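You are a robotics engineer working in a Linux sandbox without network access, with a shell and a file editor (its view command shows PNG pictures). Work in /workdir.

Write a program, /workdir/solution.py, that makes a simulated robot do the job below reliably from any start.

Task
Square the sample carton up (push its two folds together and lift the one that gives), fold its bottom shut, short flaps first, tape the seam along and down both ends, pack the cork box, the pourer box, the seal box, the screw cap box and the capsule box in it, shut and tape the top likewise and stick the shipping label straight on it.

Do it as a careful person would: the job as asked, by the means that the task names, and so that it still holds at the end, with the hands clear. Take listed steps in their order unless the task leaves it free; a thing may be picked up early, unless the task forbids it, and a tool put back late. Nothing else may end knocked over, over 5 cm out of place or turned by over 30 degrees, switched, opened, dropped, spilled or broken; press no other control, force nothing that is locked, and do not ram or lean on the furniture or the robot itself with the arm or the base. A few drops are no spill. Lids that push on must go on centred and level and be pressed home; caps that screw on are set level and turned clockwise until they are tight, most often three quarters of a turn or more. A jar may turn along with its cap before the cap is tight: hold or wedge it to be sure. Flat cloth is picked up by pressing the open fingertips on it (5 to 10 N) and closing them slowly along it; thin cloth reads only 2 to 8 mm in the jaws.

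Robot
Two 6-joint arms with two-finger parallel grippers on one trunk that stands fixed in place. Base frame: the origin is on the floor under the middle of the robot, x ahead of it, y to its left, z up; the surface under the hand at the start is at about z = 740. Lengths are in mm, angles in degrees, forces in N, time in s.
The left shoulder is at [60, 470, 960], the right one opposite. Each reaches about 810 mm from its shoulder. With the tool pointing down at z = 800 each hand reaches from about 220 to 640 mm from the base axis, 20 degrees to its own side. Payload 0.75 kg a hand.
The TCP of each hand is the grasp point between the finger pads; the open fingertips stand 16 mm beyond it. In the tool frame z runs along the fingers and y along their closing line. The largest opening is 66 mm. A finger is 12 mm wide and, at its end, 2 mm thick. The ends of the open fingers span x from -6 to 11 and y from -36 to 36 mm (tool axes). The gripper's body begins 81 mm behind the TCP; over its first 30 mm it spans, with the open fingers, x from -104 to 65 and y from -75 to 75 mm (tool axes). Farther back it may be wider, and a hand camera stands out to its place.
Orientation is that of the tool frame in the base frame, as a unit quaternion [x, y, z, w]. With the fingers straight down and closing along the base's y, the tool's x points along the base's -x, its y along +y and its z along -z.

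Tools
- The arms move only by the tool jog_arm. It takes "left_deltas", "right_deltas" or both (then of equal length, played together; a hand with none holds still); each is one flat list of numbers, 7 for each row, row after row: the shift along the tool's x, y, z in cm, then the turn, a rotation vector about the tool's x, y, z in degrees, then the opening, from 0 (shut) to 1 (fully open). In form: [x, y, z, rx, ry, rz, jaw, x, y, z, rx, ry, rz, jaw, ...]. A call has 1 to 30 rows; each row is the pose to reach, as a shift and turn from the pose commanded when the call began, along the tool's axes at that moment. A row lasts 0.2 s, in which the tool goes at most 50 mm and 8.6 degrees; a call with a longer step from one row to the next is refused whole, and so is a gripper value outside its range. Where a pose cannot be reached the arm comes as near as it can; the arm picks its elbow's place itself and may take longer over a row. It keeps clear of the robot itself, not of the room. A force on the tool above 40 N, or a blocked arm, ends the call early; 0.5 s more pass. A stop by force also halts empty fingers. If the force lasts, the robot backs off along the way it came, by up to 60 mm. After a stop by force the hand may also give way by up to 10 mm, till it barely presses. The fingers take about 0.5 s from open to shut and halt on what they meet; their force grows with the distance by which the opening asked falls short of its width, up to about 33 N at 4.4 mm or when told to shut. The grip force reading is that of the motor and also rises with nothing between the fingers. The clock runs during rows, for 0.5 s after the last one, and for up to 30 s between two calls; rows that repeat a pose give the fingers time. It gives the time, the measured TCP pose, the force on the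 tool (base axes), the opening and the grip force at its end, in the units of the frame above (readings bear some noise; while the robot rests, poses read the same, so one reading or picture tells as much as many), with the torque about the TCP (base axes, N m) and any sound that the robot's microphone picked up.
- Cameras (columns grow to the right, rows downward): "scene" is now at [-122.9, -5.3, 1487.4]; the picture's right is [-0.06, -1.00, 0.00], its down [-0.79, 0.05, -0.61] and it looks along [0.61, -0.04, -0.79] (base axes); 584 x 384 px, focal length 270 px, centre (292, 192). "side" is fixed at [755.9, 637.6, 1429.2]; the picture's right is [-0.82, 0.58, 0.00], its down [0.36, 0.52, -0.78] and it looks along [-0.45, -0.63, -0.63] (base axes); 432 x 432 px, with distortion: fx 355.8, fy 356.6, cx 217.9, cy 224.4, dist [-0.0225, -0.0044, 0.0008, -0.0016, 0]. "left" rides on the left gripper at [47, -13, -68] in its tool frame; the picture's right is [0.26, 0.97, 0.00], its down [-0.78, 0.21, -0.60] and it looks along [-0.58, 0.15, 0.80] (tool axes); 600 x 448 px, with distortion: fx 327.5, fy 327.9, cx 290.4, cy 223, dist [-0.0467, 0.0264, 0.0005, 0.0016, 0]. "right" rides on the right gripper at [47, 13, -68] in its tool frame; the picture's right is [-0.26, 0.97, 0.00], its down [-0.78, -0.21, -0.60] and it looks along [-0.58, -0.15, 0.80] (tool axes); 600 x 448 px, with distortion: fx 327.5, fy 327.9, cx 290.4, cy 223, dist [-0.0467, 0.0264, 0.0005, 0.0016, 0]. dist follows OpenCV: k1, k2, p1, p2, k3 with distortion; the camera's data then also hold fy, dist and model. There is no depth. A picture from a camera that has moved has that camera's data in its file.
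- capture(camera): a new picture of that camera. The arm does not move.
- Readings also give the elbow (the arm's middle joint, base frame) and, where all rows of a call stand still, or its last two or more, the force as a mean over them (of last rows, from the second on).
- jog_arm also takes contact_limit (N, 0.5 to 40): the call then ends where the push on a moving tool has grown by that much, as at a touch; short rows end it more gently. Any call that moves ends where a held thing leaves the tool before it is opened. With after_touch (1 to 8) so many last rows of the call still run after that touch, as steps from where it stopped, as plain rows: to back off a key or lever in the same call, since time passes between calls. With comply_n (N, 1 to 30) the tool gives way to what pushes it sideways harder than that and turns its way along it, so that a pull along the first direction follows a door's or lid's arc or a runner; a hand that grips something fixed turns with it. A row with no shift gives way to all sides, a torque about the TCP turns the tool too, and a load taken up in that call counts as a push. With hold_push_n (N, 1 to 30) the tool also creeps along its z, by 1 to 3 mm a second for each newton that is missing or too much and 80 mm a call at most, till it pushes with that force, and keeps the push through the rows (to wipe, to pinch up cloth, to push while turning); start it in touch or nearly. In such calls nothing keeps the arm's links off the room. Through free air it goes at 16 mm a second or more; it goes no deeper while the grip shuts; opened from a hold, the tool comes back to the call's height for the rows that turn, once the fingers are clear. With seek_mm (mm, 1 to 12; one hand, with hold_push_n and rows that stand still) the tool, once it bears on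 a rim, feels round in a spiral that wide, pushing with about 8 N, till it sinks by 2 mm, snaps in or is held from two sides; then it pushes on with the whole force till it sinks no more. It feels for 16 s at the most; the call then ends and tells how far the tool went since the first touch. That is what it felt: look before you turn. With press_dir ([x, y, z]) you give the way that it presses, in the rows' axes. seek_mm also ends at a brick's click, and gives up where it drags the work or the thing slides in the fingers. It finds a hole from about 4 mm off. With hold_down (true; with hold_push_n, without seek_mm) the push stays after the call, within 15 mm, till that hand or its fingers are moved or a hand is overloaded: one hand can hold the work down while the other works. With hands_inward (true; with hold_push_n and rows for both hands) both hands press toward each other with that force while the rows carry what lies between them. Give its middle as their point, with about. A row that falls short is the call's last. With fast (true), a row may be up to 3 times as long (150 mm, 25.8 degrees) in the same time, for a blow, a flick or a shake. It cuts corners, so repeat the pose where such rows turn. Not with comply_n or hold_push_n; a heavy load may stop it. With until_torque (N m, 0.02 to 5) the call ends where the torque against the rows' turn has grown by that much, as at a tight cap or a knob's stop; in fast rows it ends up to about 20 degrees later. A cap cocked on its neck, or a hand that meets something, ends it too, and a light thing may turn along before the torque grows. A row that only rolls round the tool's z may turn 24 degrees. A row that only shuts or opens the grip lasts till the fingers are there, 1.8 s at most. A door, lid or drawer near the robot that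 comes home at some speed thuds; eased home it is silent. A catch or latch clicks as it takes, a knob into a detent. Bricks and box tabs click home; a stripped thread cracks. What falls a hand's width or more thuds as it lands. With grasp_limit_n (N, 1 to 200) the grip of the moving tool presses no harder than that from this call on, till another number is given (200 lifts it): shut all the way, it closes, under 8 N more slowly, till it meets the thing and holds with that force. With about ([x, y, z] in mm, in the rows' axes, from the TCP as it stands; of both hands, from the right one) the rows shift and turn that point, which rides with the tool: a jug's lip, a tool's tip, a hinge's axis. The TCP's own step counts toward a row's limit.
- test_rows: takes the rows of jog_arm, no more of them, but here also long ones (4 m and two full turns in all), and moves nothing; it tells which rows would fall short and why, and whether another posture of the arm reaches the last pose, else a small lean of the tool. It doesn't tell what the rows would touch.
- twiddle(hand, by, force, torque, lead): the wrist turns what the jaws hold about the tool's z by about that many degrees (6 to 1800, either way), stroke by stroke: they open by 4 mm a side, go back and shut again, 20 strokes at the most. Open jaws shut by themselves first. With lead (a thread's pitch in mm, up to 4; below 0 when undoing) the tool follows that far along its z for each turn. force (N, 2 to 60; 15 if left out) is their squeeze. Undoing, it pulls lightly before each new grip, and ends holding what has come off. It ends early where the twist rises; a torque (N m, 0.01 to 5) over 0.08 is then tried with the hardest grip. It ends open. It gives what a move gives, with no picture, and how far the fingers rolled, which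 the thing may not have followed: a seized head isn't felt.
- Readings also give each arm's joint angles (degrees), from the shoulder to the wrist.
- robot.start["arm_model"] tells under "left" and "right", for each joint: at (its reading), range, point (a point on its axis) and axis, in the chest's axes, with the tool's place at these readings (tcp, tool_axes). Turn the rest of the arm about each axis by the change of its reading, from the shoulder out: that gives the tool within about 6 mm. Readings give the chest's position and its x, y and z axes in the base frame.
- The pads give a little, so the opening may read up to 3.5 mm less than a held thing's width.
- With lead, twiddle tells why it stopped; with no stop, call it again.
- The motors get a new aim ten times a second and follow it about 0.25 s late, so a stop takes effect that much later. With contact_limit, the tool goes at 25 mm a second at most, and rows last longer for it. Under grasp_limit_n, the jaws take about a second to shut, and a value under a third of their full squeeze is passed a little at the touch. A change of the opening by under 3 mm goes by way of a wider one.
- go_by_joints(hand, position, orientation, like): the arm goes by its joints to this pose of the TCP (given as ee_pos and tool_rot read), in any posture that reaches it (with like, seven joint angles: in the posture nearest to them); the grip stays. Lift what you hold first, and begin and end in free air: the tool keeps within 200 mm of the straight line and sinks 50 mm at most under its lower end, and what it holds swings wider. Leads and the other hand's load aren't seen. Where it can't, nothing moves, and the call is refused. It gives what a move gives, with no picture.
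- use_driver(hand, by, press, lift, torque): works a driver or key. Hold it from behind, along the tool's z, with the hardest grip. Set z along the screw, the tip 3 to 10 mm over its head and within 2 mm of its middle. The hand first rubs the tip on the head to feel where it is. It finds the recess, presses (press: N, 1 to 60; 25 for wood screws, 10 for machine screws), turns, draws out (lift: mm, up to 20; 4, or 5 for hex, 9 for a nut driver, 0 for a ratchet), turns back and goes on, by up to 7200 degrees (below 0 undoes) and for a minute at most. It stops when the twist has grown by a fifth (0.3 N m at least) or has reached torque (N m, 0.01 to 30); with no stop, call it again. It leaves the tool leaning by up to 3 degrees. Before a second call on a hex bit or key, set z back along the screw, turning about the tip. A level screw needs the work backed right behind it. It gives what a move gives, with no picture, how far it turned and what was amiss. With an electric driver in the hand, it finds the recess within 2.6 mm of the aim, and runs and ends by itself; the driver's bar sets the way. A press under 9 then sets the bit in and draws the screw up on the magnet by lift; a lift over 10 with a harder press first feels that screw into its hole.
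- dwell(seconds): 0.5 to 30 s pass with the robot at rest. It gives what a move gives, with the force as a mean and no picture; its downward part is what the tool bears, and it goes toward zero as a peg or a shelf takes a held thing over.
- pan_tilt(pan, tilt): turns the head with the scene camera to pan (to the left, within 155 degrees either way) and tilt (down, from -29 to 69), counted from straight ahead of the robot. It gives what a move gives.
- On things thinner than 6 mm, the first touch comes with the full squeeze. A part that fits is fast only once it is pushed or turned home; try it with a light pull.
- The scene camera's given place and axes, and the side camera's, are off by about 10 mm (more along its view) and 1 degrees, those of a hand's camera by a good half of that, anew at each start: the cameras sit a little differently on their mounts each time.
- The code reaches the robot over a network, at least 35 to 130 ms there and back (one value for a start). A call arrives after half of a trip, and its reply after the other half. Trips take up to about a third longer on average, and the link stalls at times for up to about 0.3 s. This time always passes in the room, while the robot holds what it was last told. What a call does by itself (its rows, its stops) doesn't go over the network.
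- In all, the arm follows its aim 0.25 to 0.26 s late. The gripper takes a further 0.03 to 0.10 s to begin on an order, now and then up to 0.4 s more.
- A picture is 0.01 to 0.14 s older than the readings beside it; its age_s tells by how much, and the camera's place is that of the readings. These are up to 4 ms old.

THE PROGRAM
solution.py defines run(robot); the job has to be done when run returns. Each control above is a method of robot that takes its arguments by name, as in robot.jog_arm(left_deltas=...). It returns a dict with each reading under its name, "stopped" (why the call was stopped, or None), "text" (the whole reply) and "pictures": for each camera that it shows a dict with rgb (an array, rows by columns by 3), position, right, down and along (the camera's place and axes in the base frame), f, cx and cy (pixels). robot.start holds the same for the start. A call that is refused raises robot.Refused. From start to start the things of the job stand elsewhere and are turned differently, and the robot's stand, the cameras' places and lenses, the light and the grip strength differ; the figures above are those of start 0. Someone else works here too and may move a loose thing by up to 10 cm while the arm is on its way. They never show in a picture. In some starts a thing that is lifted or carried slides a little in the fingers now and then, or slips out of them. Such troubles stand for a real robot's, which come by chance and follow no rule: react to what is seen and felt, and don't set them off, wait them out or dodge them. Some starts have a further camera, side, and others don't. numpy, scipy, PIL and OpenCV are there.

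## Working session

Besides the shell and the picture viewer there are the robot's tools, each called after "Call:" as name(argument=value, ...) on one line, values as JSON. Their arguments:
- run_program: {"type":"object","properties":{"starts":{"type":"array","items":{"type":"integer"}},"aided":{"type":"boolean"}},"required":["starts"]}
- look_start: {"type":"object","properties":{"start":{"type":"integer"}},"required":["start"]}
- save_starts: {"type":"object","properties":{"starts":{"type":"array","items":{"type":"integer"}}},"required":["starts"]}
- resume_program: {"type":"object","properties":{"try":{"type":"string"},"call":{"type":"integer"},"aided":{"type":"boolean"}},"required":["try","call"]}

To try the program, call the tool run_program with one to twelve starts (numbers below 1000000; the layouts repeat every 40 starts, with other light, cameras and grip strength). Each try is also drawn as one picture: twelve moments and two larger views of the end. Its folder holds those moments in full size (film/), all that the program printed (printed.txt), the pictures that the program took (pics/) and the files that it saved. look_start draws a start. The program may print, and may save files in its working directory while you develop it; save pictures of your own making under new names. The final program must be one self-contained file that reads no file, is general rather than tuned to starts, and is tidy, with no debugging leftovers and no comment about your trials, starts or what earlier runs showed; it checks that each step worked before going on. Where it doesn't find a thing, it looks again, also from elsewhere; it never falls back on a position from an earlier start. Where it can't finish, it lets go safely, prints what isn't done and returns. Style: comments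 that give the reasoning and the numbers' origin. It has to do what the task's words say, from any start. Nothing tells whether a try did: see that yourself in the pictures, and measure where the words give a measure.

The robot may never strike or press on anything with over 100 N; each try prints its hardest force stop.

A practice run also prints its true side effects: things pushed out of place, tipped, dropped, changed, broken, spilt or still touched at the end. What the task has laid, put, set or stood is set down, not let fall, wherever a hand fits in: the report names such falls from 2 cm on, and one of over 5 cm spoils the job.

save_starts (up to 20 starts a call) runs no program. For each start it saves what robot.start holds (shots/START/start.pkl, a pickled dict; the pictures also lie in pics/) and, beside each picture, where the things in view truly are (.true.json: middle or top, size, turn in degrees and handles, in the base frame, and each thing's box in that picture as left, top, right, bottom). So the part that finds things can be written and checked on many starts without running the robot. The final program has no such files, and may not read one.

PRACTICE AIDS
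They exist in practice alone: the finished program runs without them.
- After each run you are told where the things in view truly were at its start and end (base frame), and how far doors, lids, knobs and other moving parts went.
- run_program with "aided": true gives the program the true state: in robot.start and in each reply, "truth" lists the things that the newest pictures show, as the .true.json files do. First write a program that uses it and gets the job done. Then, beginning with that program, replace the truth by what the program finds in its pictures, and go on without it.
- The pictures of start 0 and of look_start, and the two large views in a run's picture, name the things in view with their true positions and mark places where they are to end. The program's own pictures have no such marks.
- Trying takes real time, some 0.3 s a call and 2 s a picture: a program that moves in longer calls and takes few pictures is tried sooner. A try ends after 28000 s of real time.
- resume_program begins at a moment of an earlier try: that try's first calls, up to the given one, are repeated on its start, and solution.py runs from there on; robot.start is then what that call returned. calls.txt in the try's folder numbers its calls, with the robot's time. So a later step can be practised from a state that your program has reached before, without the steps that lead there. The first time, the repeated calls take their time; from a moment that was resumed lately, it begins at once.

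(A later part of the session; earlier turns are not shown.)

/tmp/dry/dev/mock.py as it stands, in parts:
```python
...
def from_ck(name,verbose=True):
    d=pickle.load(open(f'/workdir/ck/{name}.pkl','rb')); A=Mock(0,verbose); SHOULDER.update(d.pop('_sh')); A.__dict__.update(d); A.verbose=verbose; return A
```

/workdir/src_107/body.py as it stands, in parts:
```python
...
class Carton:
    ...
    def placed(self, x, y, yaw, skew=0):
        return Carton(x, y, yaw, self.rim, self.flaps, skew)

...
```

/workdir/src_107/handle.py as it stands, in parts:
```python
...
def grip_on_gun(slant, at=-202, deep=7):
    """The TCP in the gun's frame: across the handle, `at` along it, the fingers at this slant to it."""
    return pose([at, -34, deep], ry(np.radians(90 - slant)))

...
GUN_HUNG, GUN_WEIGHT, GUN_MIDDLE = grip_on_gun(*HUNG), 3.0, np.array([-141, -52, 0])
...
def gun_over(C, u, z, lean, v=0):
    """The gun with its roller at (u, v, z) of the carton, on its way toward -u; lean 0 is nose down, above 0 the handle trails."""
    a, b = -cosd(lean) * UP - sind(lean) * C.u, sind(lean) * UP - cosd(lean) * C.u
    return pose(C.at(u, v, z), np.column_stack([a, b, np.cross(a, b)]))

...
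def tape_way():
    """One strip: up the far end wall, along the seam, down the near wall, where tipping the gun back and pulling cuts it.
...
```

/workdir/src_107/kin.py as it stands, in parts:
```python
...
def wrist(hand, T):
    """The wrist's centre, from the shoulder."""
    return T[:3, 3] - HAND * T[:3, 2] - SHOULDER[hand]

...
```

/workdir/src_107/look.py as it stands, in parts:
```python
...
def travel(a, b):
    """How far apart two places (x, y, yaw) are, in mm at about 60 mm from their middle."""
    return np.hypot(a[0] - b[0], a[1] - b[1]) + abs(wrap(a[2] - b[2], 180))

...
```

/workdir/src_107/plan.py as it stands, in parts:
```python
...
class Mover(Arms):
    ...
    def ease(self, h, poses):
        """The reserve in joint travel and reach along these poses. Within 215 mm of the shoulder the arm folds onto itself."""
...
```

View /workdir/runs/107_start204/film.png

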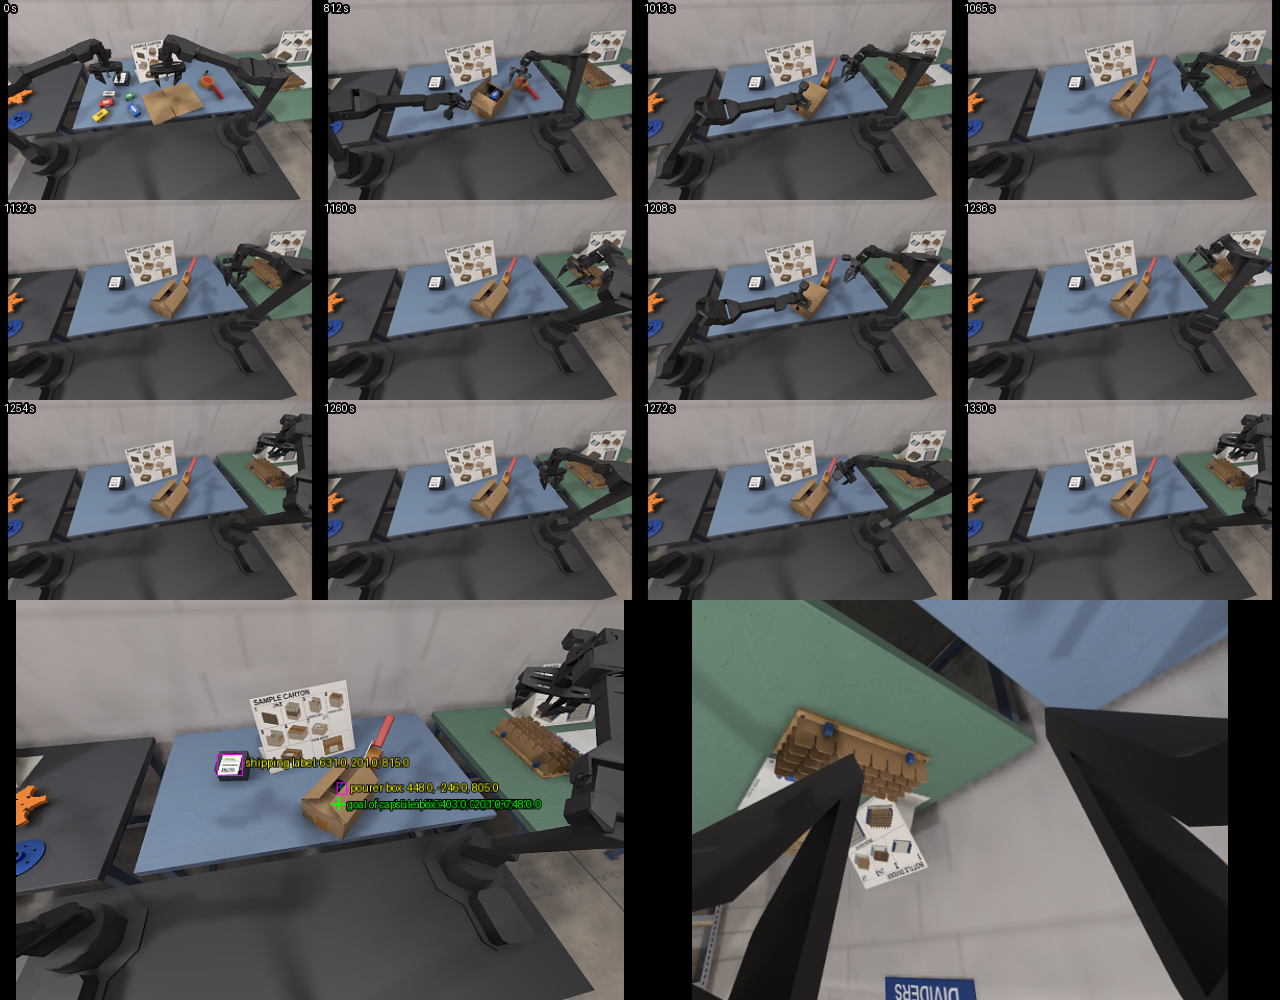

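```bash
cd /workdir && ls runs/107_start204 runs/107_start204/film; awk '$2>955 && $2<1020' runs/107_start204/calls.txt | tr '\n' ';'; ls runs/107_start204/pics | tail -230 | head -60 | tr '\n' ' '; cat runs/107_start204/printed.txt | head -5
```

```text
runs/107_start204:
calls.txt
film
film.png
pics
printed.txt
solution.py

runs/107_start204/film:
00_0s.png
01_812s.png
02_1013s.png
03_1065s.png
04_1132s.png
05_1160s.png
06_1208s.png
07_1236s.png
08_1254s.png
09_1260s.png
10_1272s.png
11_1330s.png
499 956.3 s jog_arm;500 956.4 s capture;501 956.8 s capture;502 960.4 s jog_arm;503 960.5 s capture;504 960.6 s capture;505 963.1 s jog_arm;506 963.2 s capture;507 963.3 s capture;508 965.6 s jog_arm;509 965.7 s capture;510 965.9 s capture;511 968.9 s jog_arm;512 969.0 s capture;513 969.2 s capture;514 972.4 s jog_arm;515 972.5 s capture;516 972.7 s capture;517 974.7 s jog_arm;518 974.8 s capture;519 974.9 s capture;520 977.7 s jog_arm;521 980.1 s jog_arm;522 981.5 s jog_arm;523 987.6 s jog_arm;524 988.4 s jog_arm;525 992.6 s jog_arm;526 992.6 s capture;527 997.1 s jog_arm;528 997.2 s capture;529 997.3 s capture;530 1003.2 s jog_arm;531 1004.3 s jog_arm;532 1005.3 s jog_arm;533 1006.3 s jog_arm;534 1006.3 s capture;535 1006.5 s capture;536 1011.2 s jog_arm;537 1012.7 s jog_arm;538 1012.9 s capture;539 1013.0 s capture;540 1016.1 s jog_arm;541 1018.5 s jog_arm;549_scene.json 549_scene.png 551_right.json 551_right.png 552_scene.json 552_scene.png 559_left.json 559_left.png 561_right.json 561_right.png 562_scene.json 562_scene.png 567_scene.json 567_scene.png 568_left.json 568_left.png 571_right.json 571_right.png 572_scene.json 572_scene.png 578_scene.json 578_scene.png 579_scene.json 579_scene.png 581_right.json 581_right.png 582_scene.json 582_scene.png 584_right.json 584_right.png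 585_scene.json 585_scene.png 587_right.json 587_right.png 588_scene.json 588_scene.png 590_right.json 590_right.png 591_scene.json 591_scene.png 593_right.json 593_right.png 594_scene.json 594_scene.png 596_right.json 596_right.png 597_scene.json 597_scene.png 602_scene.json 602_scene.png 603_scene.json 603_scene.png 605_right.json 605_right.png 606_scene.json 606_scene.png 608_right.json 608_right.png 609_scene.json 609_scene.png Trying again, as the right hand cannot reach [ 640. -439.  943.].
Trying again, as the gun handle is nowhere to be seen.
Going on, although the gun handle is nowhere to be seen.
Trying again, as the tape gun does not lie ready.
Trying again, as the gun handle is nowhere to be seen.
```

```bash
cd /workdir && ls runs/107_start204/pics | grep png | awk -F_ '$1>=440 && $1<=552' | tr '\n' ' '; awk '$2>860 && $2<957' runs/107_start204/calls.txt | sed 's/jog_arm/J/; s/capture/c/' | tr '\n' ';'; cat tools/mont.py | head -20
```

```text
444_scene.png 445_left.png 446_right.png 452_scene.png 453_left.png 454_right.png 478_scene.png 479_left.png 480_right.png 485_scene.png 486_left.png 489_right.png 490_scene.png 492_scene.png 493_right.png 501_left.png 509_scene.png 510_scene.png 512_right.png 513_scene.png 515_right.png 516_scene.png 518_right.png 519_scene.png 521_right.png 522_scene.png 524_right.png 525_scene.png 527_right.png 528_scene.png 533_scene.png 534_scene.png 536_right.png 537_scene.png 539_right.png 540_scene.png 542_right.png 543_scene.png 545_right.png 546_scene.png 548_right.png 549_scene.png 551_right.png 552_scene.png 448 870.4 s J;449 871.4 s J;450 872.5 s J;451 873.5 s J;452 873.5 s c;453 873.7 s c;454 877.6 s J;455 879.1 s J;456 879.2 s c;457 879.3 s c;458 884.3 s J;459 884.4 s c;460 884.5 s c;461 885.7 s J;462 887.5 s J;463 891.1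 s J;464 894.0 s J;465 895.4 s J;466 902.2 s J;467 905.2 s J;468 905.3 s c;469 908.2 s J;470 909.4 s J;471 911.5 s J;472 914.0 s J;473 916.5 s J;474 923.0 s J;475 926.4 s J;476 926.4 s c;477 926.8 s c;478 929.8 s J;479 929.9 s c;480 930.1 s c;481 932.7 s J;482 932.8 s c;483 932.9 s c;484 935.1 s J;485 935.2 s c;486 935.4 s c;487 938.0 s J;488 938.1 s c;489 938.2 s c;490 942.3 s J;491 942.4 s c;492 942.5 s c;493 945.0 s J;494 945.1 s c;495 945.2 s c;496 947.9 s J;497 950.4 s J;498 951.8 s J;499 956.3 s J;500 956.4 s c;501 956.8 s c;import sys, cv2, numpy as np
# mont.py out cols scale files...
out,cols,s=sys.argv[1],int(sys.argv[2]),float(sys.argv[3]); fs=sys.argv[4:]
ims=[]
for f in fs:
    im=cv2.imread(f); im=cv2.resize(im,None,fx=s,fy=s,interpolation=cv2.INTER_AREA if s<1 else cv2.INTER_CUBIC)
    cv2.putText(im,f.split('/')[-1][:-4],(4,14),0,0.5,(0,255,255),1); ims.append(im)
h=max(i.shape[0] for i in ims); w=max(i.shape[1] for i in ims)
rows=(len(ims)+cols-1)//cols
M=np.zeros((rows*h,cols*w,3),np.uint8)
for k,i in enumerate(ims): M[k//cols*h:k//cols*h+i.shape[0],k%cols*w:k%cols*w+i.shape[1]]=i
cv2.imwrite(out,M)
```

```bash
cd /workdir && P=runs/107_start204/pics; python tools/mont.py tmp/a.png 3 0.8 $P/478_scene.png $P/485_scene.png $P/489_right.png $P/490_scene.png $P/493_right.png $P/501_left.png $P/509_scene.png $P/512_right.png $P/515_right.png
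```

```text
(no output)
```

View /workdir/tmp/a.png

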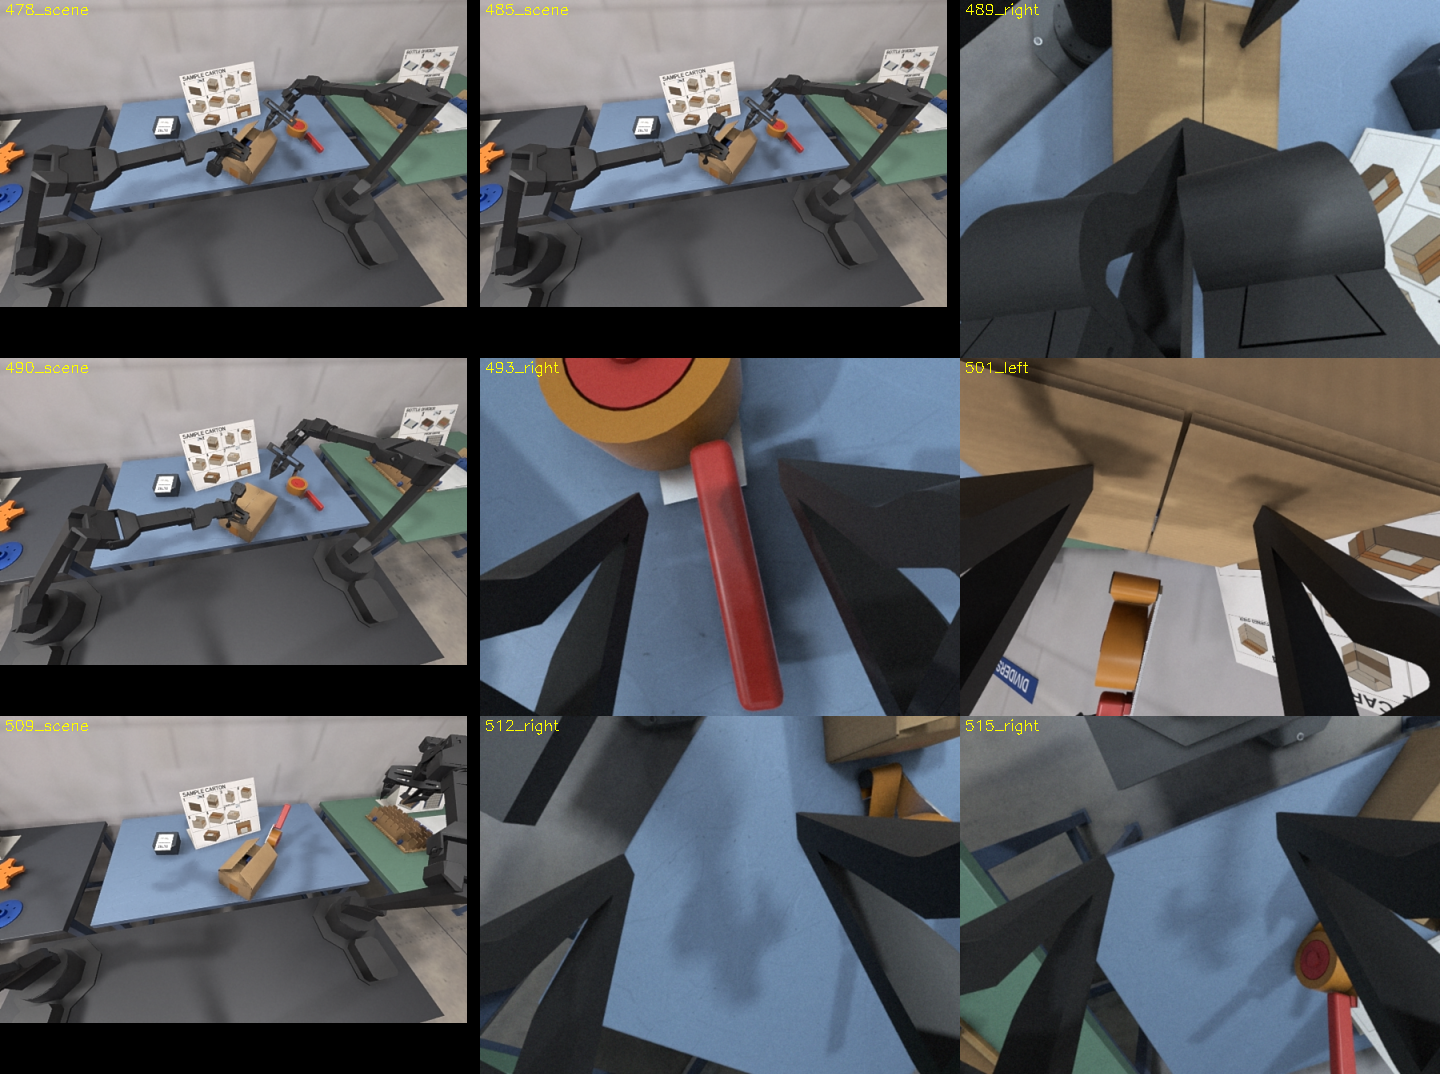

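```bash
cd /workdir && cat src/look.py src/label.py; grep -n "ik(" src/*.py | cut -c1-170
```

```text
from plan import *
from shapes import *
from scipy.spatial import ConvexHull

# ---- Looking round ----

# Swung outward, the arms leave the scene camera a free view of the table.
PARKED = {"left": np.radians([35, -25, 100, 0, 75, 0]), "right": np.radians([-35, -25, 100, 0, 75, 0])}
# The platform's top, which hides part of the table. It is taken 40 mm too wide, as the cameras are that far off at first.
PLATFORM = lattice((0, 190), (-700, 700), (833, 836), step=25)

def stated(picture):
    """The camera's pose as the robot gives it."""
    return pose(picture["position"], np.column_stack([picture[key] for key in ("right", "down", "along")]))

def nudge(x):
    return pose(x[:3], Rot.from_rotvec(x[3:], degrees=True).as_matrix())

def ball(P, radius):
    """The points, each grown to a ball."""
    return (np.asarray(P)[:, None] + radius * np.vstack([np.eye(3), -np.eye(3), 0.58 * cuboid((2, 2, 2))])).reshape(-1, 3)

def travel(a, b):
    """How far apart two places (x, y, yaw) are, in mm at about 60 mm from their middle."""
    return np.hypot(a[0] - b[0], a[1] - b[1]) + abs(wrap(a[2] - b[2], 180))

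class Looker(Mover):
    """Keeps the things' places (`where`, and `carton` once it stands) up to date from pictures."""
    def __init__(self, robot):
        super().__init__(robot)
        self.casts, self.where, self.carton = {}, {}, None
        self.askew = np.eye(4)  # the scene camera's true pose in its stated one
        self.mount = {h: inv(self.tcp(h)) @ stated(self.call("capture", camera=h)["pictures"][h]) for h in HANDS}

    def put(self, name, x):
        self.where[name], self.things[name] = np.array(x, float), bulk(name, x)

    def place(self, C):
        self.carton, self.things["carton"] = C, C.blocks()

    def blockers(self, camera):
        """The robot's parts, generously grown, that may stand in this camera's view."""
        clusters = [PLATFORM]
        for h in HANDS:
            T, joints, _ = fk(h, self.joints(h), True)
            finger = ball(FINGER + [0, self.opening(h) / 2, 0], 4 if h == camera else 9)
            clusters += [apply(T, finger), apply(T, finger * [1, -1, 1])]
            if h != camera:
                clusters += [apply(T, ball(PALM, 12)), ball(joints[2:4], 62), ball(joints[1:3], 62), ball([joints[0] - 110 * UP], 110)]
        return clusters

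    def view(self, camera):
        picture = self.call("capture", camera=camera)["pictures"][camera]
        T = self.tcp(camera) @ self.mount[camera] if camera in HANDS else stated(picture) @ self.askew
        view = View(picture, T, self.blockers(camera), self.casts, camera)
        view.joints = self.joints(camera) if camera in HANDS else None
        self.keep(view, picture)
        return view

    def keep(self, view, picture):
        pass

    def eyeing(self, h, target, azimuth, pitch, distance, roll):
        """The posture in which this hand's camera looks at the target, if the arm can take it with room to spare."""
        R = aimed(heading(target - SHOULDER[h]) + azimuth, pitch, roll - 90)
        T = pose(target - distance * R[:, 2], R) @ inv(self.mount[h])
        return ik(h, T) if self.ease(h, [T]) > 12 else None

    def outlooks(self, h, target, distances, gap_, count, faces=()):
        """Postures, drawn at random, from which the hand's camera sees the target while the arm stays `gap_` from all things."""
        rng, room, shape, pool = np.random.default_rng(self.calls), self.room(), self.shape(h), []
        for azimuth, pitch, distance, roll in rng.uniform([-75, 28, distances[0], -180], [75, 88, distances[1], 180], (4000, 4)):
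            if any(aimed(heading(target - SHOULDER[h]) + azimuth, pitch)[:, 2] @ normal > -0.5 for normal in faces):
                continue
            q = self.eyeing(h, np.asarray(target, float), azimuth, pitch, distance, roll)
            if q is not None and self.clearance(h, q, shape, room) > gap_ and self.apart(h, q, shape) > gap_ + 20:
                pool.append(q)
            if len(pool) == count:
                break
        if not pool:
            raise Stuck(f"the {h} hand's camera cannot get a view of {np.round(target)}")
        return pool

    def peek(self, h, target, distances=(230, 380), faces=()):
        """A view of the target from a posture near the present one; faces with these normals are to show."""
        self.go(h, min(self.outlooks(h, target, distances, 45, 40, faces), key=lambda q: np.abs(q - self.goal[h]).max()))
        return self.view(h)

    def tour(self, h, target, count):
        """Views of the target from postures as unlike each other as may be, taken in an order that keeps the ways short."""
        pool = self.outlooks(h, target, (240, 480), 65, 120)
        unlike = cdist(*[np.multiply(pool, [2, 2, 2, 1, 1.5, 0.7])] * 2)
        chosen, views = [unlike.sum(0).argmax()], []
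        while len(chosen) < count:
            chosen.append(unlike[chosen].min(0).argmax())
        while chosen:
            chosen.sort(key=lambda k: -np.abs(pool[k] - self.goal[h]).max())
            self.go(h, pool[chosen.pop()])
            views.append(self.view(h))
        return views

    def park(self, *hands):
        for h in hands or HANDS:
            if np.abs(self.goal[h] - PARKED[h]).max() > 0.2:
                self.go(h, PARKED[h], jaw=1.0)

    def aim_head(self, target):
        eye = np.subtract(target, self.robot.start["pictures"]["scene"]["position"])
        self.call("pan_tilt", pan=float(heading(eye)), tilt=float(min(68, np.degrees(np.arctan2(-eye[2], np.hypot(*eye[:2]))))))

    def calibrate(self, views):
        """Fit the arms' and cameras' errors so that all views agree on the flat carton's outline; returns whether they do."""
        # The unknowns and their likely sizes, from the robot's description: the carton's place, the scene camera's shift and
        # turn, and for each arm its six joints' offsets, its base's shift, and its camera's shift and turn.
        arm = [2, 0.5, 0.5, 4, 1.5, 1, 4, 4, 4, 4, 6, 0.5, 0.5, 0.5]
        part = {"left": slice(9, 23), "right": slice(23, 37)}
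        given, rough = [view.T for view in views], self.where["flat carton"]

        def camera(view, T, x):
            if view.camera not in HANDS:
                return T @ nudge(x[3:9])
            e = x[part[view.camera]]
            return shifted(fk(view.camera, view.joints + np.radians(e[:6])), [*e[6:8], 0]) @ self.mount[view.camera] @ nudge(e[8:])

        fit = refine(views, lambda x: moved(on_table(rough + x[:3]), THINGS["flat carton"].parts), np.zeros(37),
                     np.array([60, 60, 10, 10, 10, 20, 1, 1, 1] + 2 * arm), (70, 35, 14, 5, 2.5), lambda x: [camera(*pair, x) for pair in zip(views, given)])
        self.note("calibration", np.round(fit.x[[9, 12, 13, 19, 23, 26, 27, 33]], 1), fit.support * 100)
        if fit.support < 0.8:
            return False
        self.askew = self.askew @ nudge(fit.x[3:9])
        for h in HANDS:
            e = fit.x[part[h]]
            self.recalibrate(h, self.offset[h] + np.radians(e[:6]), SHOULDER[h] - RATED_SHOULDER[h] + [*e[6:8], 0])
            self.mount[h] = self.mount[h] @ nudge(e[8:])
        self.put("flat carton", rough + fit.x[:3])
        return True

    def uncluttered(self, view, name):
        """The view without what may be taken for this thing, or stands in front of it."""
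        P = np.r_[self.where[name][:2], TABLE + 20] if name in self.where else None
        nearer = lambda blocks: P is None or Blocks(blocks).distance(np.linspace(view.T[:3, 3], P, 40)) < 50
        alike = {"capsule": ("label", "leaflet"), "label": ("leaflet", "capsule"), "gun": ("leaflet",), "gun handle": ("leaflet", "cork")}.get(name, ())
        return view.behind([apply(T, cuboid(np.add(size, 6))) for other, blocks in self.things.items() for T, size in blocks
                            if other in alike or other == "carton" and nearer(blocks)])

    def spot(self, name, views, sure=0.5):
        """Bring the thing's place up to date from these views; returns how far off it was, or None if they don't show it.
        If its place is in sight and it isn't there, it is looked for within 140 mm: things get moved by up to 100."""
        thing, old = THINGS[name], self.where.get(name)
        views = [self.uncluttered(view, name) for view in views]
        fit = old is not None and refine(views, lambda x: moved(on_table(x), thing.parts), old, np.array([15, 15, 15.0]))
        in_sight = lambda view: np.mean(view.kinds_at(apply(on_table(old), np.vstack([part.corners for part in thing.parts]))) > 0) > 0.4
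        if not fit or fit.support < 0.7 and any(map(in_sight, views)):
            area = thing.area if old is None else old[:2, None] + [-140, 140]
            fit = max([f for f in (fit, find(views, thing.parts, area, thing.yaws, around=thing.around)) if f], key=lambda f: f.support, default=None)
        self.note("spot " + name, fit and np.round(fit.x), fit and fit.support * 100)
        # Less of the outline will do where it only confirms the place.
        if not fit or fit.support < (0.6 * sure if old is not None and travel(old, fit.x) < 6 else sure):
            return None
        if old is None:
            self.put(name, fit.x)
            return np.inf
        self.put(name, [*fit.x[:2], old[2] + wrap(fit.x[2] - old[2], 360 if "gun" in name else 180)])
        return travel(old, fit.x)

    def fit_carton(self, views, blocks, guesses, leeway):
        """Fit a carton made of blocks(x[3:]) at the place x[:3], from each guess in turn; failing these, up to 140 mm around."""
        shape, first, best = lambda x: moved(on_table(x), cardboard(blocks(x[3:]))), np.array(guesses[0], float), Fit(None, -1)

        def starts():
            yield from guesses
            for place in candidates(views, cardboard(blocks(first[3:])), first[:2, None] + [-140, 140], first[2] + np.arange(-45, 46, 5), 2):
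                yield np.r_[place, first[3:]]

        for x in starts():
            best = max(best, refine(views, shape, x, np.array([15, 15, 10, *leeway]), (25, 10, 5, 2.5)), key=lambda fit: fit.support)
            if best.support > 0.72:
                break
        self.note("carton", np.round(best.x, 1), best.support * 100)
        return best

    def standing_fit(self, views, flaps):
        """With no flap folded the tube is limp and may have sheared back by some 20 degrees."""
        C = self.carton
        limp = C.rim == BOTTOM_UP and not any(flaps)
        guesses = [[C.x, C.y, C.yaw + more, C.skew + more, *flaps] for more in (0, 10, 20)[:1 + 2 * limp]]
        return self.fit_carton(views, lambda x: [(shifted(T, -TABLE * UP), size) for T, size in Carton(0, 0, 0, C.rim, x[1:], x[0]).blocks()],
                               guesses, [8 if limp else 1, 5, 5, 5, 5])

    def spot_carton(self, views, *other_flaps):
        """Bring the standing carton's place up to date; its flaps may also stand in one of these other ways, which the long
        ones tell best. Returns how far off it was, or None."""
        C = self.carton
        fit = max((self.standing_fit(views, flaps) for flaps in (C.flaps, *other_flaps)), key=lambda fit: fit.support)
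        flaps = min((C.flaps, *other_flaps), key=lambda flaps: np.abs(fit.x[4:] - flaps) @ [0.3, 0.3, 1, 1])
        off = travel([C.x, C.y, C.yaw], fit.x) + abs(C.yaw - fit.x[2])
        if fit.support < (0.4 if off < 12 else 0.5):
            return None
        self.place(C.folded(*flaps).placed(*fit.x[:4]))
        return off

    def glance(self, *hands):
        return [self.view(camera) for camera in ("scene", *hands)]

    def seek(self, name, h):
        """Find a thing with the scene camera and this hand's, from other places if need be."""
        (x0, x1), (y0, y1) = THINGS[name].area
        rng, known = np.random.default_rng(0), self.where.pop(name, None)
        for k in range(6):
            target = known[:2] if k < 2 and known is not None else rng.uniform([max(x0, 280), max(y0, -100 if h == "left" else -700)], [min(x1, 560), min(y1, 380)])
            if self.spot(name, [self.peek(h, [*target, TABLE + 20], (280, 460)), self.view("scene")]) is not None:
                return
        if known is not None:
            self.where[name] = known
        raise Stuck(f"the {name} is nowhere to be seen")

    def map_table(self, views):
        """The table's outline: the hull of the largest patch that shows its colour."""
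        cell, low = 8.0, np.array([120.0, -900.0])
        grid = low + cell * np.moveaxis(np.indices((100, 185)), 0, -1)
        kinds = np.array([view.kinds_at(np.dstack([grid, np.full(grid.shape[:2], TABLE)])) for view in views])
        blue = (kinds == KINDS.index("table")).sum(0) > np.isin(kinds, [KINDS.index(kind) for kind in ("dark", "grey")]).sum(0)
        _, patches, stats, _ = cv2.connectedComponentsWithStats(cv2.morphologyEx(blue.astype(np.uint8), cv2.MORPH_OPEN, np.ones((3, 3))))
        areas = stats[:, cv2.CC_STAT_AREA]
        self.rims = ConvexHull(grid[(patches > 0) & (areas[patches] > 0.1 * areas[1:].max())]).equations

    def inside_table(self, P):
        """How far the outermost of these points is from the table's edge."""
        return -(np.atleast_2d(P)[:, :2] @ self.rims[:, :2].T + self.rims[:, 2]).max()

    def survey(self):
        """Calibrate on ten views from each hand, then find all things. Until then the arms keep above a layer 80 mm thick on
        the table, and at first also out of the far corner, where the tall leaflet stands."""
        self.things = {"unseen": [(pose([820, -290, 870]), [500, 700, 280]), (pose([500, -100, 770]), [700, 1400, 100])]}
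        self.aim_head([440, -130, TABLE])
        self.park()
        for attempt in range(3):
            views = [self.view("scene")]
            if None in [self.spot(name, views, 0.2) for name in ("flat carton", "leaflet")]:
                self.aim_head([440, (-330, 70, -130)[attempt], TABLE])
                continue
            self.things["unseen"] = self.things["unseen"][-1:]
            for h in HANDS:
                views += self.tour(h, apply(on_table(self.where["flat carton"]), [85 - 70 * (h == "left"), 0, 0]), 10)
                self.park(h)
            if self.calibrate(views):
                break
        else:
            raise Stuck("the cameras do not agree on the carton")
        views = [self.peek("left", [x, 220, TABLE], (330, 460)) for x in (300, 480)]
        self.park("left")
        views.append(self.view("scene"))
        self.map_table(views)
        for name in ("flat carton", "leaflet", "label", "gun", *BOXES):
            if self.spot(name, views[-1:] if name in ("gun", "leaflet") else views) is None:
                self.seek(name, "right" if name in ("gun", "leaflet", "flat carton") else "left")
        del self.things["unseen"]
from handle import *

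# ---- Labelling ----

# As the leaflet shows it, the label goes lengthwise on the middle of one long flap.
LABEL_V = 43.0
# How far the fingertips reach onto the label's end that overhangs its feeder.
PINCH = 13.0

def pinch(frame, x, z, pitch, skew, roll):
    """Jaws above and below the label's near edge. They tip about its short axis only, so it bends but doesn't twist."""
    return frame @ pose([x, 0, z], ry(np.radians(pitch))) @ tip_at([0, 0, 0], aimed(skew, 0, roll))

class Labeller(Taper):
    def label_ways(self, L, skew, roll, pitch):
        """The ways to peel the label off its feeder at L and to lay it. Held by one end, its other hangs 87 mm ahead of the
        fingertips and 49 below them. That end lands first, and the hand draws back as it sinks, so that the label lies flat."""
        edge, spot = PINCH - LABEL[0] / 2, self.carton.T @ pose([0, LABEL_V, 0])
        at = pinch(L, edge, 0, pitch, skew, roll)
        take = [shifted(at, -35 * L[:3, 0]), at] + [pinch(L, edge - z / 3, z, pitch, skew, roll) for z in (30, 110)]
        lay = [pinch(spot, u, z + abs(skew) / 10, p + abs(skew) / 8, skew, roll) for u, z, p in ((-30, 85, 16), (-30, 52, 16), (-36, 38, 19), (-41, 22, 25), (-43, 11, 29), (-75, 11, 29), (-95, 50, 29))]
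        return take, lay

    def take_label(self):
        """Returns a function that gives the way to lay it."""
        h, frame, style = "left", lambda: on_table(self.where["label"], 75), {}

        def plan():
            room, shapes = self.room(), (hand_points(23, 20), hand_points(10, 20))
            options = [(skew, roll, pitch) for skew in (0, -15, -30, 15, -45, -55) for pitch in (16, 22, 28) for roll in (90, -90)]
            style[h] = self.choose("take the label", options, lambda o, floor: min(self.rate(h, way, shape, room, floor) for way, shape in zip(self.label_ways(frame(), *o), shapes)), 7)
            return {h: self.label_ways(frame(), *style[h])[0]}

        def from_above():
            self.follow("label", h, [self.peek(h, frame()[:3, 3], (200, 340), [0.6 * UP]), self.view("scene")])

        def look(views):
            # From the pinch the hand's camera sees the label edge on. The scene camera only tells whether it has been moved.
            seen, off = self.where["label"], self.spot("label", views[:1])
            if off is not None and off < 12:
                self.put("label", seen)
                return 0
            from_above()
            return np.inf

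        from_above()
        take = self.approach(plan, {h: 0.35}, frame, look)[h]
        self.lead("the way to the label", left=take[:2], step=10)
        self.settle(h)
        self.grip(left=0.0)
        self.lead("the label", left=take[2:], step=10)
        self.held[h] = apply(inv(take[-1]) @ pose(take[-1][:3, 3], frame()[:3, :3]), lattice((0, 100), (-38, 38), (-45, 0), step=35))
        return lambda: self.label_ways(frame(), *style[h])[1]

    def stick_label(self, way):
        """The right fingertips pin the far end down, the left ones let go and draw out, and the right ones press the rest on."""
        self.peek("right", self.carton.at(60, 0, 0), (300, 420))
        lay = self.approach(lambda: {"left": way()}, {"left": 0.0}, lambda: self.carton.T, lambda views: self.follow_carton([views[0], self.view("right")]))["left"]
        C, self.held["left"] = self.carton, np.zeros((0, 3))
        self.settle("left")
        self.view("left")  # dev
        self.lead("the label", left=lay[1:5], step=6)
        self.watch("laid")
        tip = lambda u, z, azimuth, pitch, roll: tip_at(C.at(u, LABEL_V, z), aimed(C.yaw + azimuth, pitch, roll))
        options = [(azimuth, pitch, roll) for azimuth in (160, 135, 110) for pitch in (55, 45) for roll in (0, 180)]
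        style = self.choose("press the label", options, lambda o, floor: min(self.ease("right", [tip(-47, 0, *o)]), self.rate(
            "right", [tip(40, 25, *o)], hand_points(33), self.room(), floor, self.goal["left"])))
        press = lambda u: [Stop(tip(u, 12, *style), FREE), tip(u, 5, *style), Stop(push=-6 * UP)]
        self.go("right", tip(42, 35, *style), jaw=0.5)
        self.settle("right", tol=1.5)
        self.lead("the label", right=press(42), step=8)
        self.lead("the label", left=[Stop(jaw=0.15), *lay[5:]], step=8)
        self.go("left", REST["left"])
        for u in (26, 9, -9, -28, -47):
            self.lead("the label", right=[Stop(push=FREE), shifted(self.want("right"), 8 * UP)] + press(u), step=12)
        self.lead("the label", right=[Stop(push=FREE), shifted(self.want("right"), 50 * UP)], step=15)

    def label_turn(self):
        """By how many degrees the label on the carton is turned from the seam; None if there is none."""
        views = [self.peek("right", self.carton.at(0, LABEL_V, 0), faces=[0.6 * UP]), self.view("scene")]
        shape = lambda x: moved(self.carton.T @ pose([*x[:2], CARD / 2], yawed(x[2])), [Part(("white",), cuboid((*LABEL, 0.2)))])
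        fit = max((refine(views, shape, [0, LABEL_V, turned], np.array([20, 20, 15.0]), (30, 12, 5, 2.5)) for turned in (0, -20, 20)), key=lambda fit: fit.support)
        self.note("label", fit.x.round(1), 100 * fit.support)
        return fit.x[2] if fit.support > 0.3 else None
src/arms.py:157:        q = ik(h, T)
src/handle.py:78:            postures = [ik("right", T) - self.offset["right"] for T in way]
src/kin.py:115:def ik(hand, T):
src/look.py:67:        return ik(h, T) if self.ease(h, [T]) > 12 else None
src/pack.py:167:            pressing = lambda: self.guard_gap(h, self.command(h, ik(h, way(*option)[1]), 0, -4 * UP), hand_points(0)) - 4
src/plan.py:49:            q, d = ik(h, T), np.linalg.norm(wrist(h, T))
src/plan.py:77:            q = ik(h, T)
src/plan.py:113:                via = ik(h, shifted(backed(T, back), up * UP))
src/plan.py:136:        goal = target if np.ndim(target) == 1 else ik(h, target)
src/square.py:85:            return least(value, max(floor, -40), [lambda: 57 - gap(T, pushing(ik(h, T)))[0]])
```

```bash
cd /workdir && cat > tmp/c2.py <<'E'
import sys,glob; sys.path.insert(0,'/workdir/dev')
from mock import *
for f in sorted(glob.glob('ck/106_*_s[37].pkl')+glob.glob('ck/099_*_s7.pkl')):
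    j=from_ck(f[3:-4],False); C=j.carton; T=j.taping
    def res(C,g=GUN_HUNG,extra=()):
        P=[gun_over(C,*s[:3])@g for st in tape_way() for s in st.stops]+[gun_over(C,*s)@g for s in extra]
        return round(j.ease('right',P),1), round(max(np.linalg.norm(wrist('right',p)) for p in P))
    X=((165,20,35),(165,-45,45))
    print(f[3:-4],np.round([C.x,C.y,C.yaw]),[T.x,T.y,T.yaw],round(travel([C.x,C.y,C.yaw],[T.x,T.y,T.yaw])),res(C.placed(T.x,T.y,T.yaw)),res(C),res(C,extra=X),res(C,grip_on_gun(41,-206,12),X), res(C.placed(403,-201,-46),grip_on_gun(41,-206,12),X) if '124' in f else '')
E
python tmp/c2.py
```

```text
099_start102_s7 [ 404. -196.  -47.] [400, -190, -49] 9 (15.3, 557) (4.3, 573) (-67.6, 587) (-66.5, 577) 
099_start111_s7 [ 373. -203.  -50.] [370, -190, -49] 14 (17.0, 554) (23.2, 545) (-63.3, 545) (-62.2, 533) 
099_start116_s7 [ 380. -202.  -45.] [370, -190, -49] 20 (16.8, 555) (12.9, 561) (-66.3, 575) (-65.2, 564) 
099_start150_s7 [ 379. -198.  -47.] [370, -190, -49] 14 (18.8, 552) (21.6, 548) (-65.1, 562) (-64.0, 551) 
099_start75_s7 [ 378. -209.  -47.] [370, -200, -49] 14 (24.1, 541) (17.7, 554) (-65.6, 568) (-64.5, 557) 
099_start76_s7 [ 371. -211.  -46.] [370, -190, -49] 24 (17.6, 554) (20.4, 549) (-65.2, 564) (-64.1, 553) 
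099_start83_s7 [ 391. -207.  -49.] [385, -200, -52] 12 (15.7, 556) (17.5, 554) (-65.7, 568) (-64.6, 557) 
099_start95_s7 [ 358. -201.  -51.] [355, -210, -52] 10 (21.3, 548) (19.3, 551) (-61.4, 551) (-60.3, 540) 
106_start121_s3 [ 371. -191.  -50.] [370, -190, -49] 2 (5.1, 572) (3.5, 575) (-66.4, 575) (-65.3, 563) 
106_start121_s7 [ 388. -195.  -44.] [370, -190, -49] 24 (18.4, 552) (4.3, 573) (-67.6, 588) (-66.5, 577) 
106_start124_s3 [ 384. -191.  -50.] [385, -190, -49] 2 (7.5, 569) (5.2, 572) (-67.5, 575) (-66.4, 564) (-70.1, 601)
106_start124_s7 [ 390. -193.  -45.] [385, -190, -49] 10 (20.9, 549) (5.3, 572) (-67.4, 586) (-66.3, 575) (-67.0, 582)
106_start127_s3 [ 388. -195.  -49.] [385, -190, -49] 6 (4.9, 573) (7.6, 569) (-68.3, 583) (-67.1, 571) 
106_start127_s7 [ 404. -199.  -42.] [385, -190, -49] 28 (18.1, 553) (-14.4, 602) (-70.2, 616) (-69.1, 605) 
106_start133_s3 [ 385. -197.  -48.] [385, -190, -49] 8 (4.2, 574) (6.8, 570) (-68.4, 584) (-67.2, 572) 
106_start133_s7 [ 399. -201.  -42.] [385, -190, -49] 25 (17.4, 554) (-12.9, 599) (-70.0, 614) (-68.9, 603) 
106_start135_s3 [ 388. -209.  -51.] [385, -200, -52] 10 (3.9, 574) (10.9, 564) (-67.8, 578) (-66.6, 566) 
106_start135_s7 [ 395. -206.  -45.] [385, -200, -52] 18 (17.1, 554) (2.2, 577) (-67.8, 591) (-66.7, 580) 
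106_start139_s3 [ 388. -194.  -50.] [385, -190, -49] 7 (5.0, 572) (2.8, 576) (-67.6, 576) (-66.4, 564) 
106_start139_s7 [ 406. -195.  -45.] [385, -190, -49] 25 (18.3, 553) (-2.7, 584) (-68.6, 598) (-67.5, 587) 
106_start147_s3 [ 373. -192.  -49.] [370, -190, -49] 4 (6.4, 570) (7.4, 569) (-66.9, 569) (-65.8, 558) 
106_start147_s7 [ 389. -201.  -44.] [370, -190, -49] 28 (19.7, 550) (-0.1, 580) (-68.2, 594) (-67.1, 584) 
106_start151_s3 [ 366. -203.  -47.] [370, -190, -49] 15 (4.2, 574) (14.5, 558) (-67.3, 573) (-66.1, 561) 
106_start151_s7 [ 377. -210.  -42.] [370, -190, -49] 28 (17.4, 554) (2.6, 576) (-67.7, 591) (-66.7, 580) 
106_start152_s3 [ 383. -208.  -52.] [385, -200, -52] 8 (3.5, 575) (8.5, 567) (-66.5, 567) (-65.4, 555) 
106_start152_s7 [ 391. -207.  -52.] [385, -200, -52] 9 (16.7, 555) (21.9, 547) (-63.9, 548) (-62.7, 537) 
106_start190_s3 [ 370. -202.  -47.] [370, -190, -49] 13 (5.6, 572) (11.7, 563) (-67.7, 577) (-66.5, 565) 
106_start190_s7 [ 374. -210.  -41.] [370, -190, -49] 29 (18.9, 552) (-2.1, 583) (-68.4, 598) (-67.3, 587) 
```

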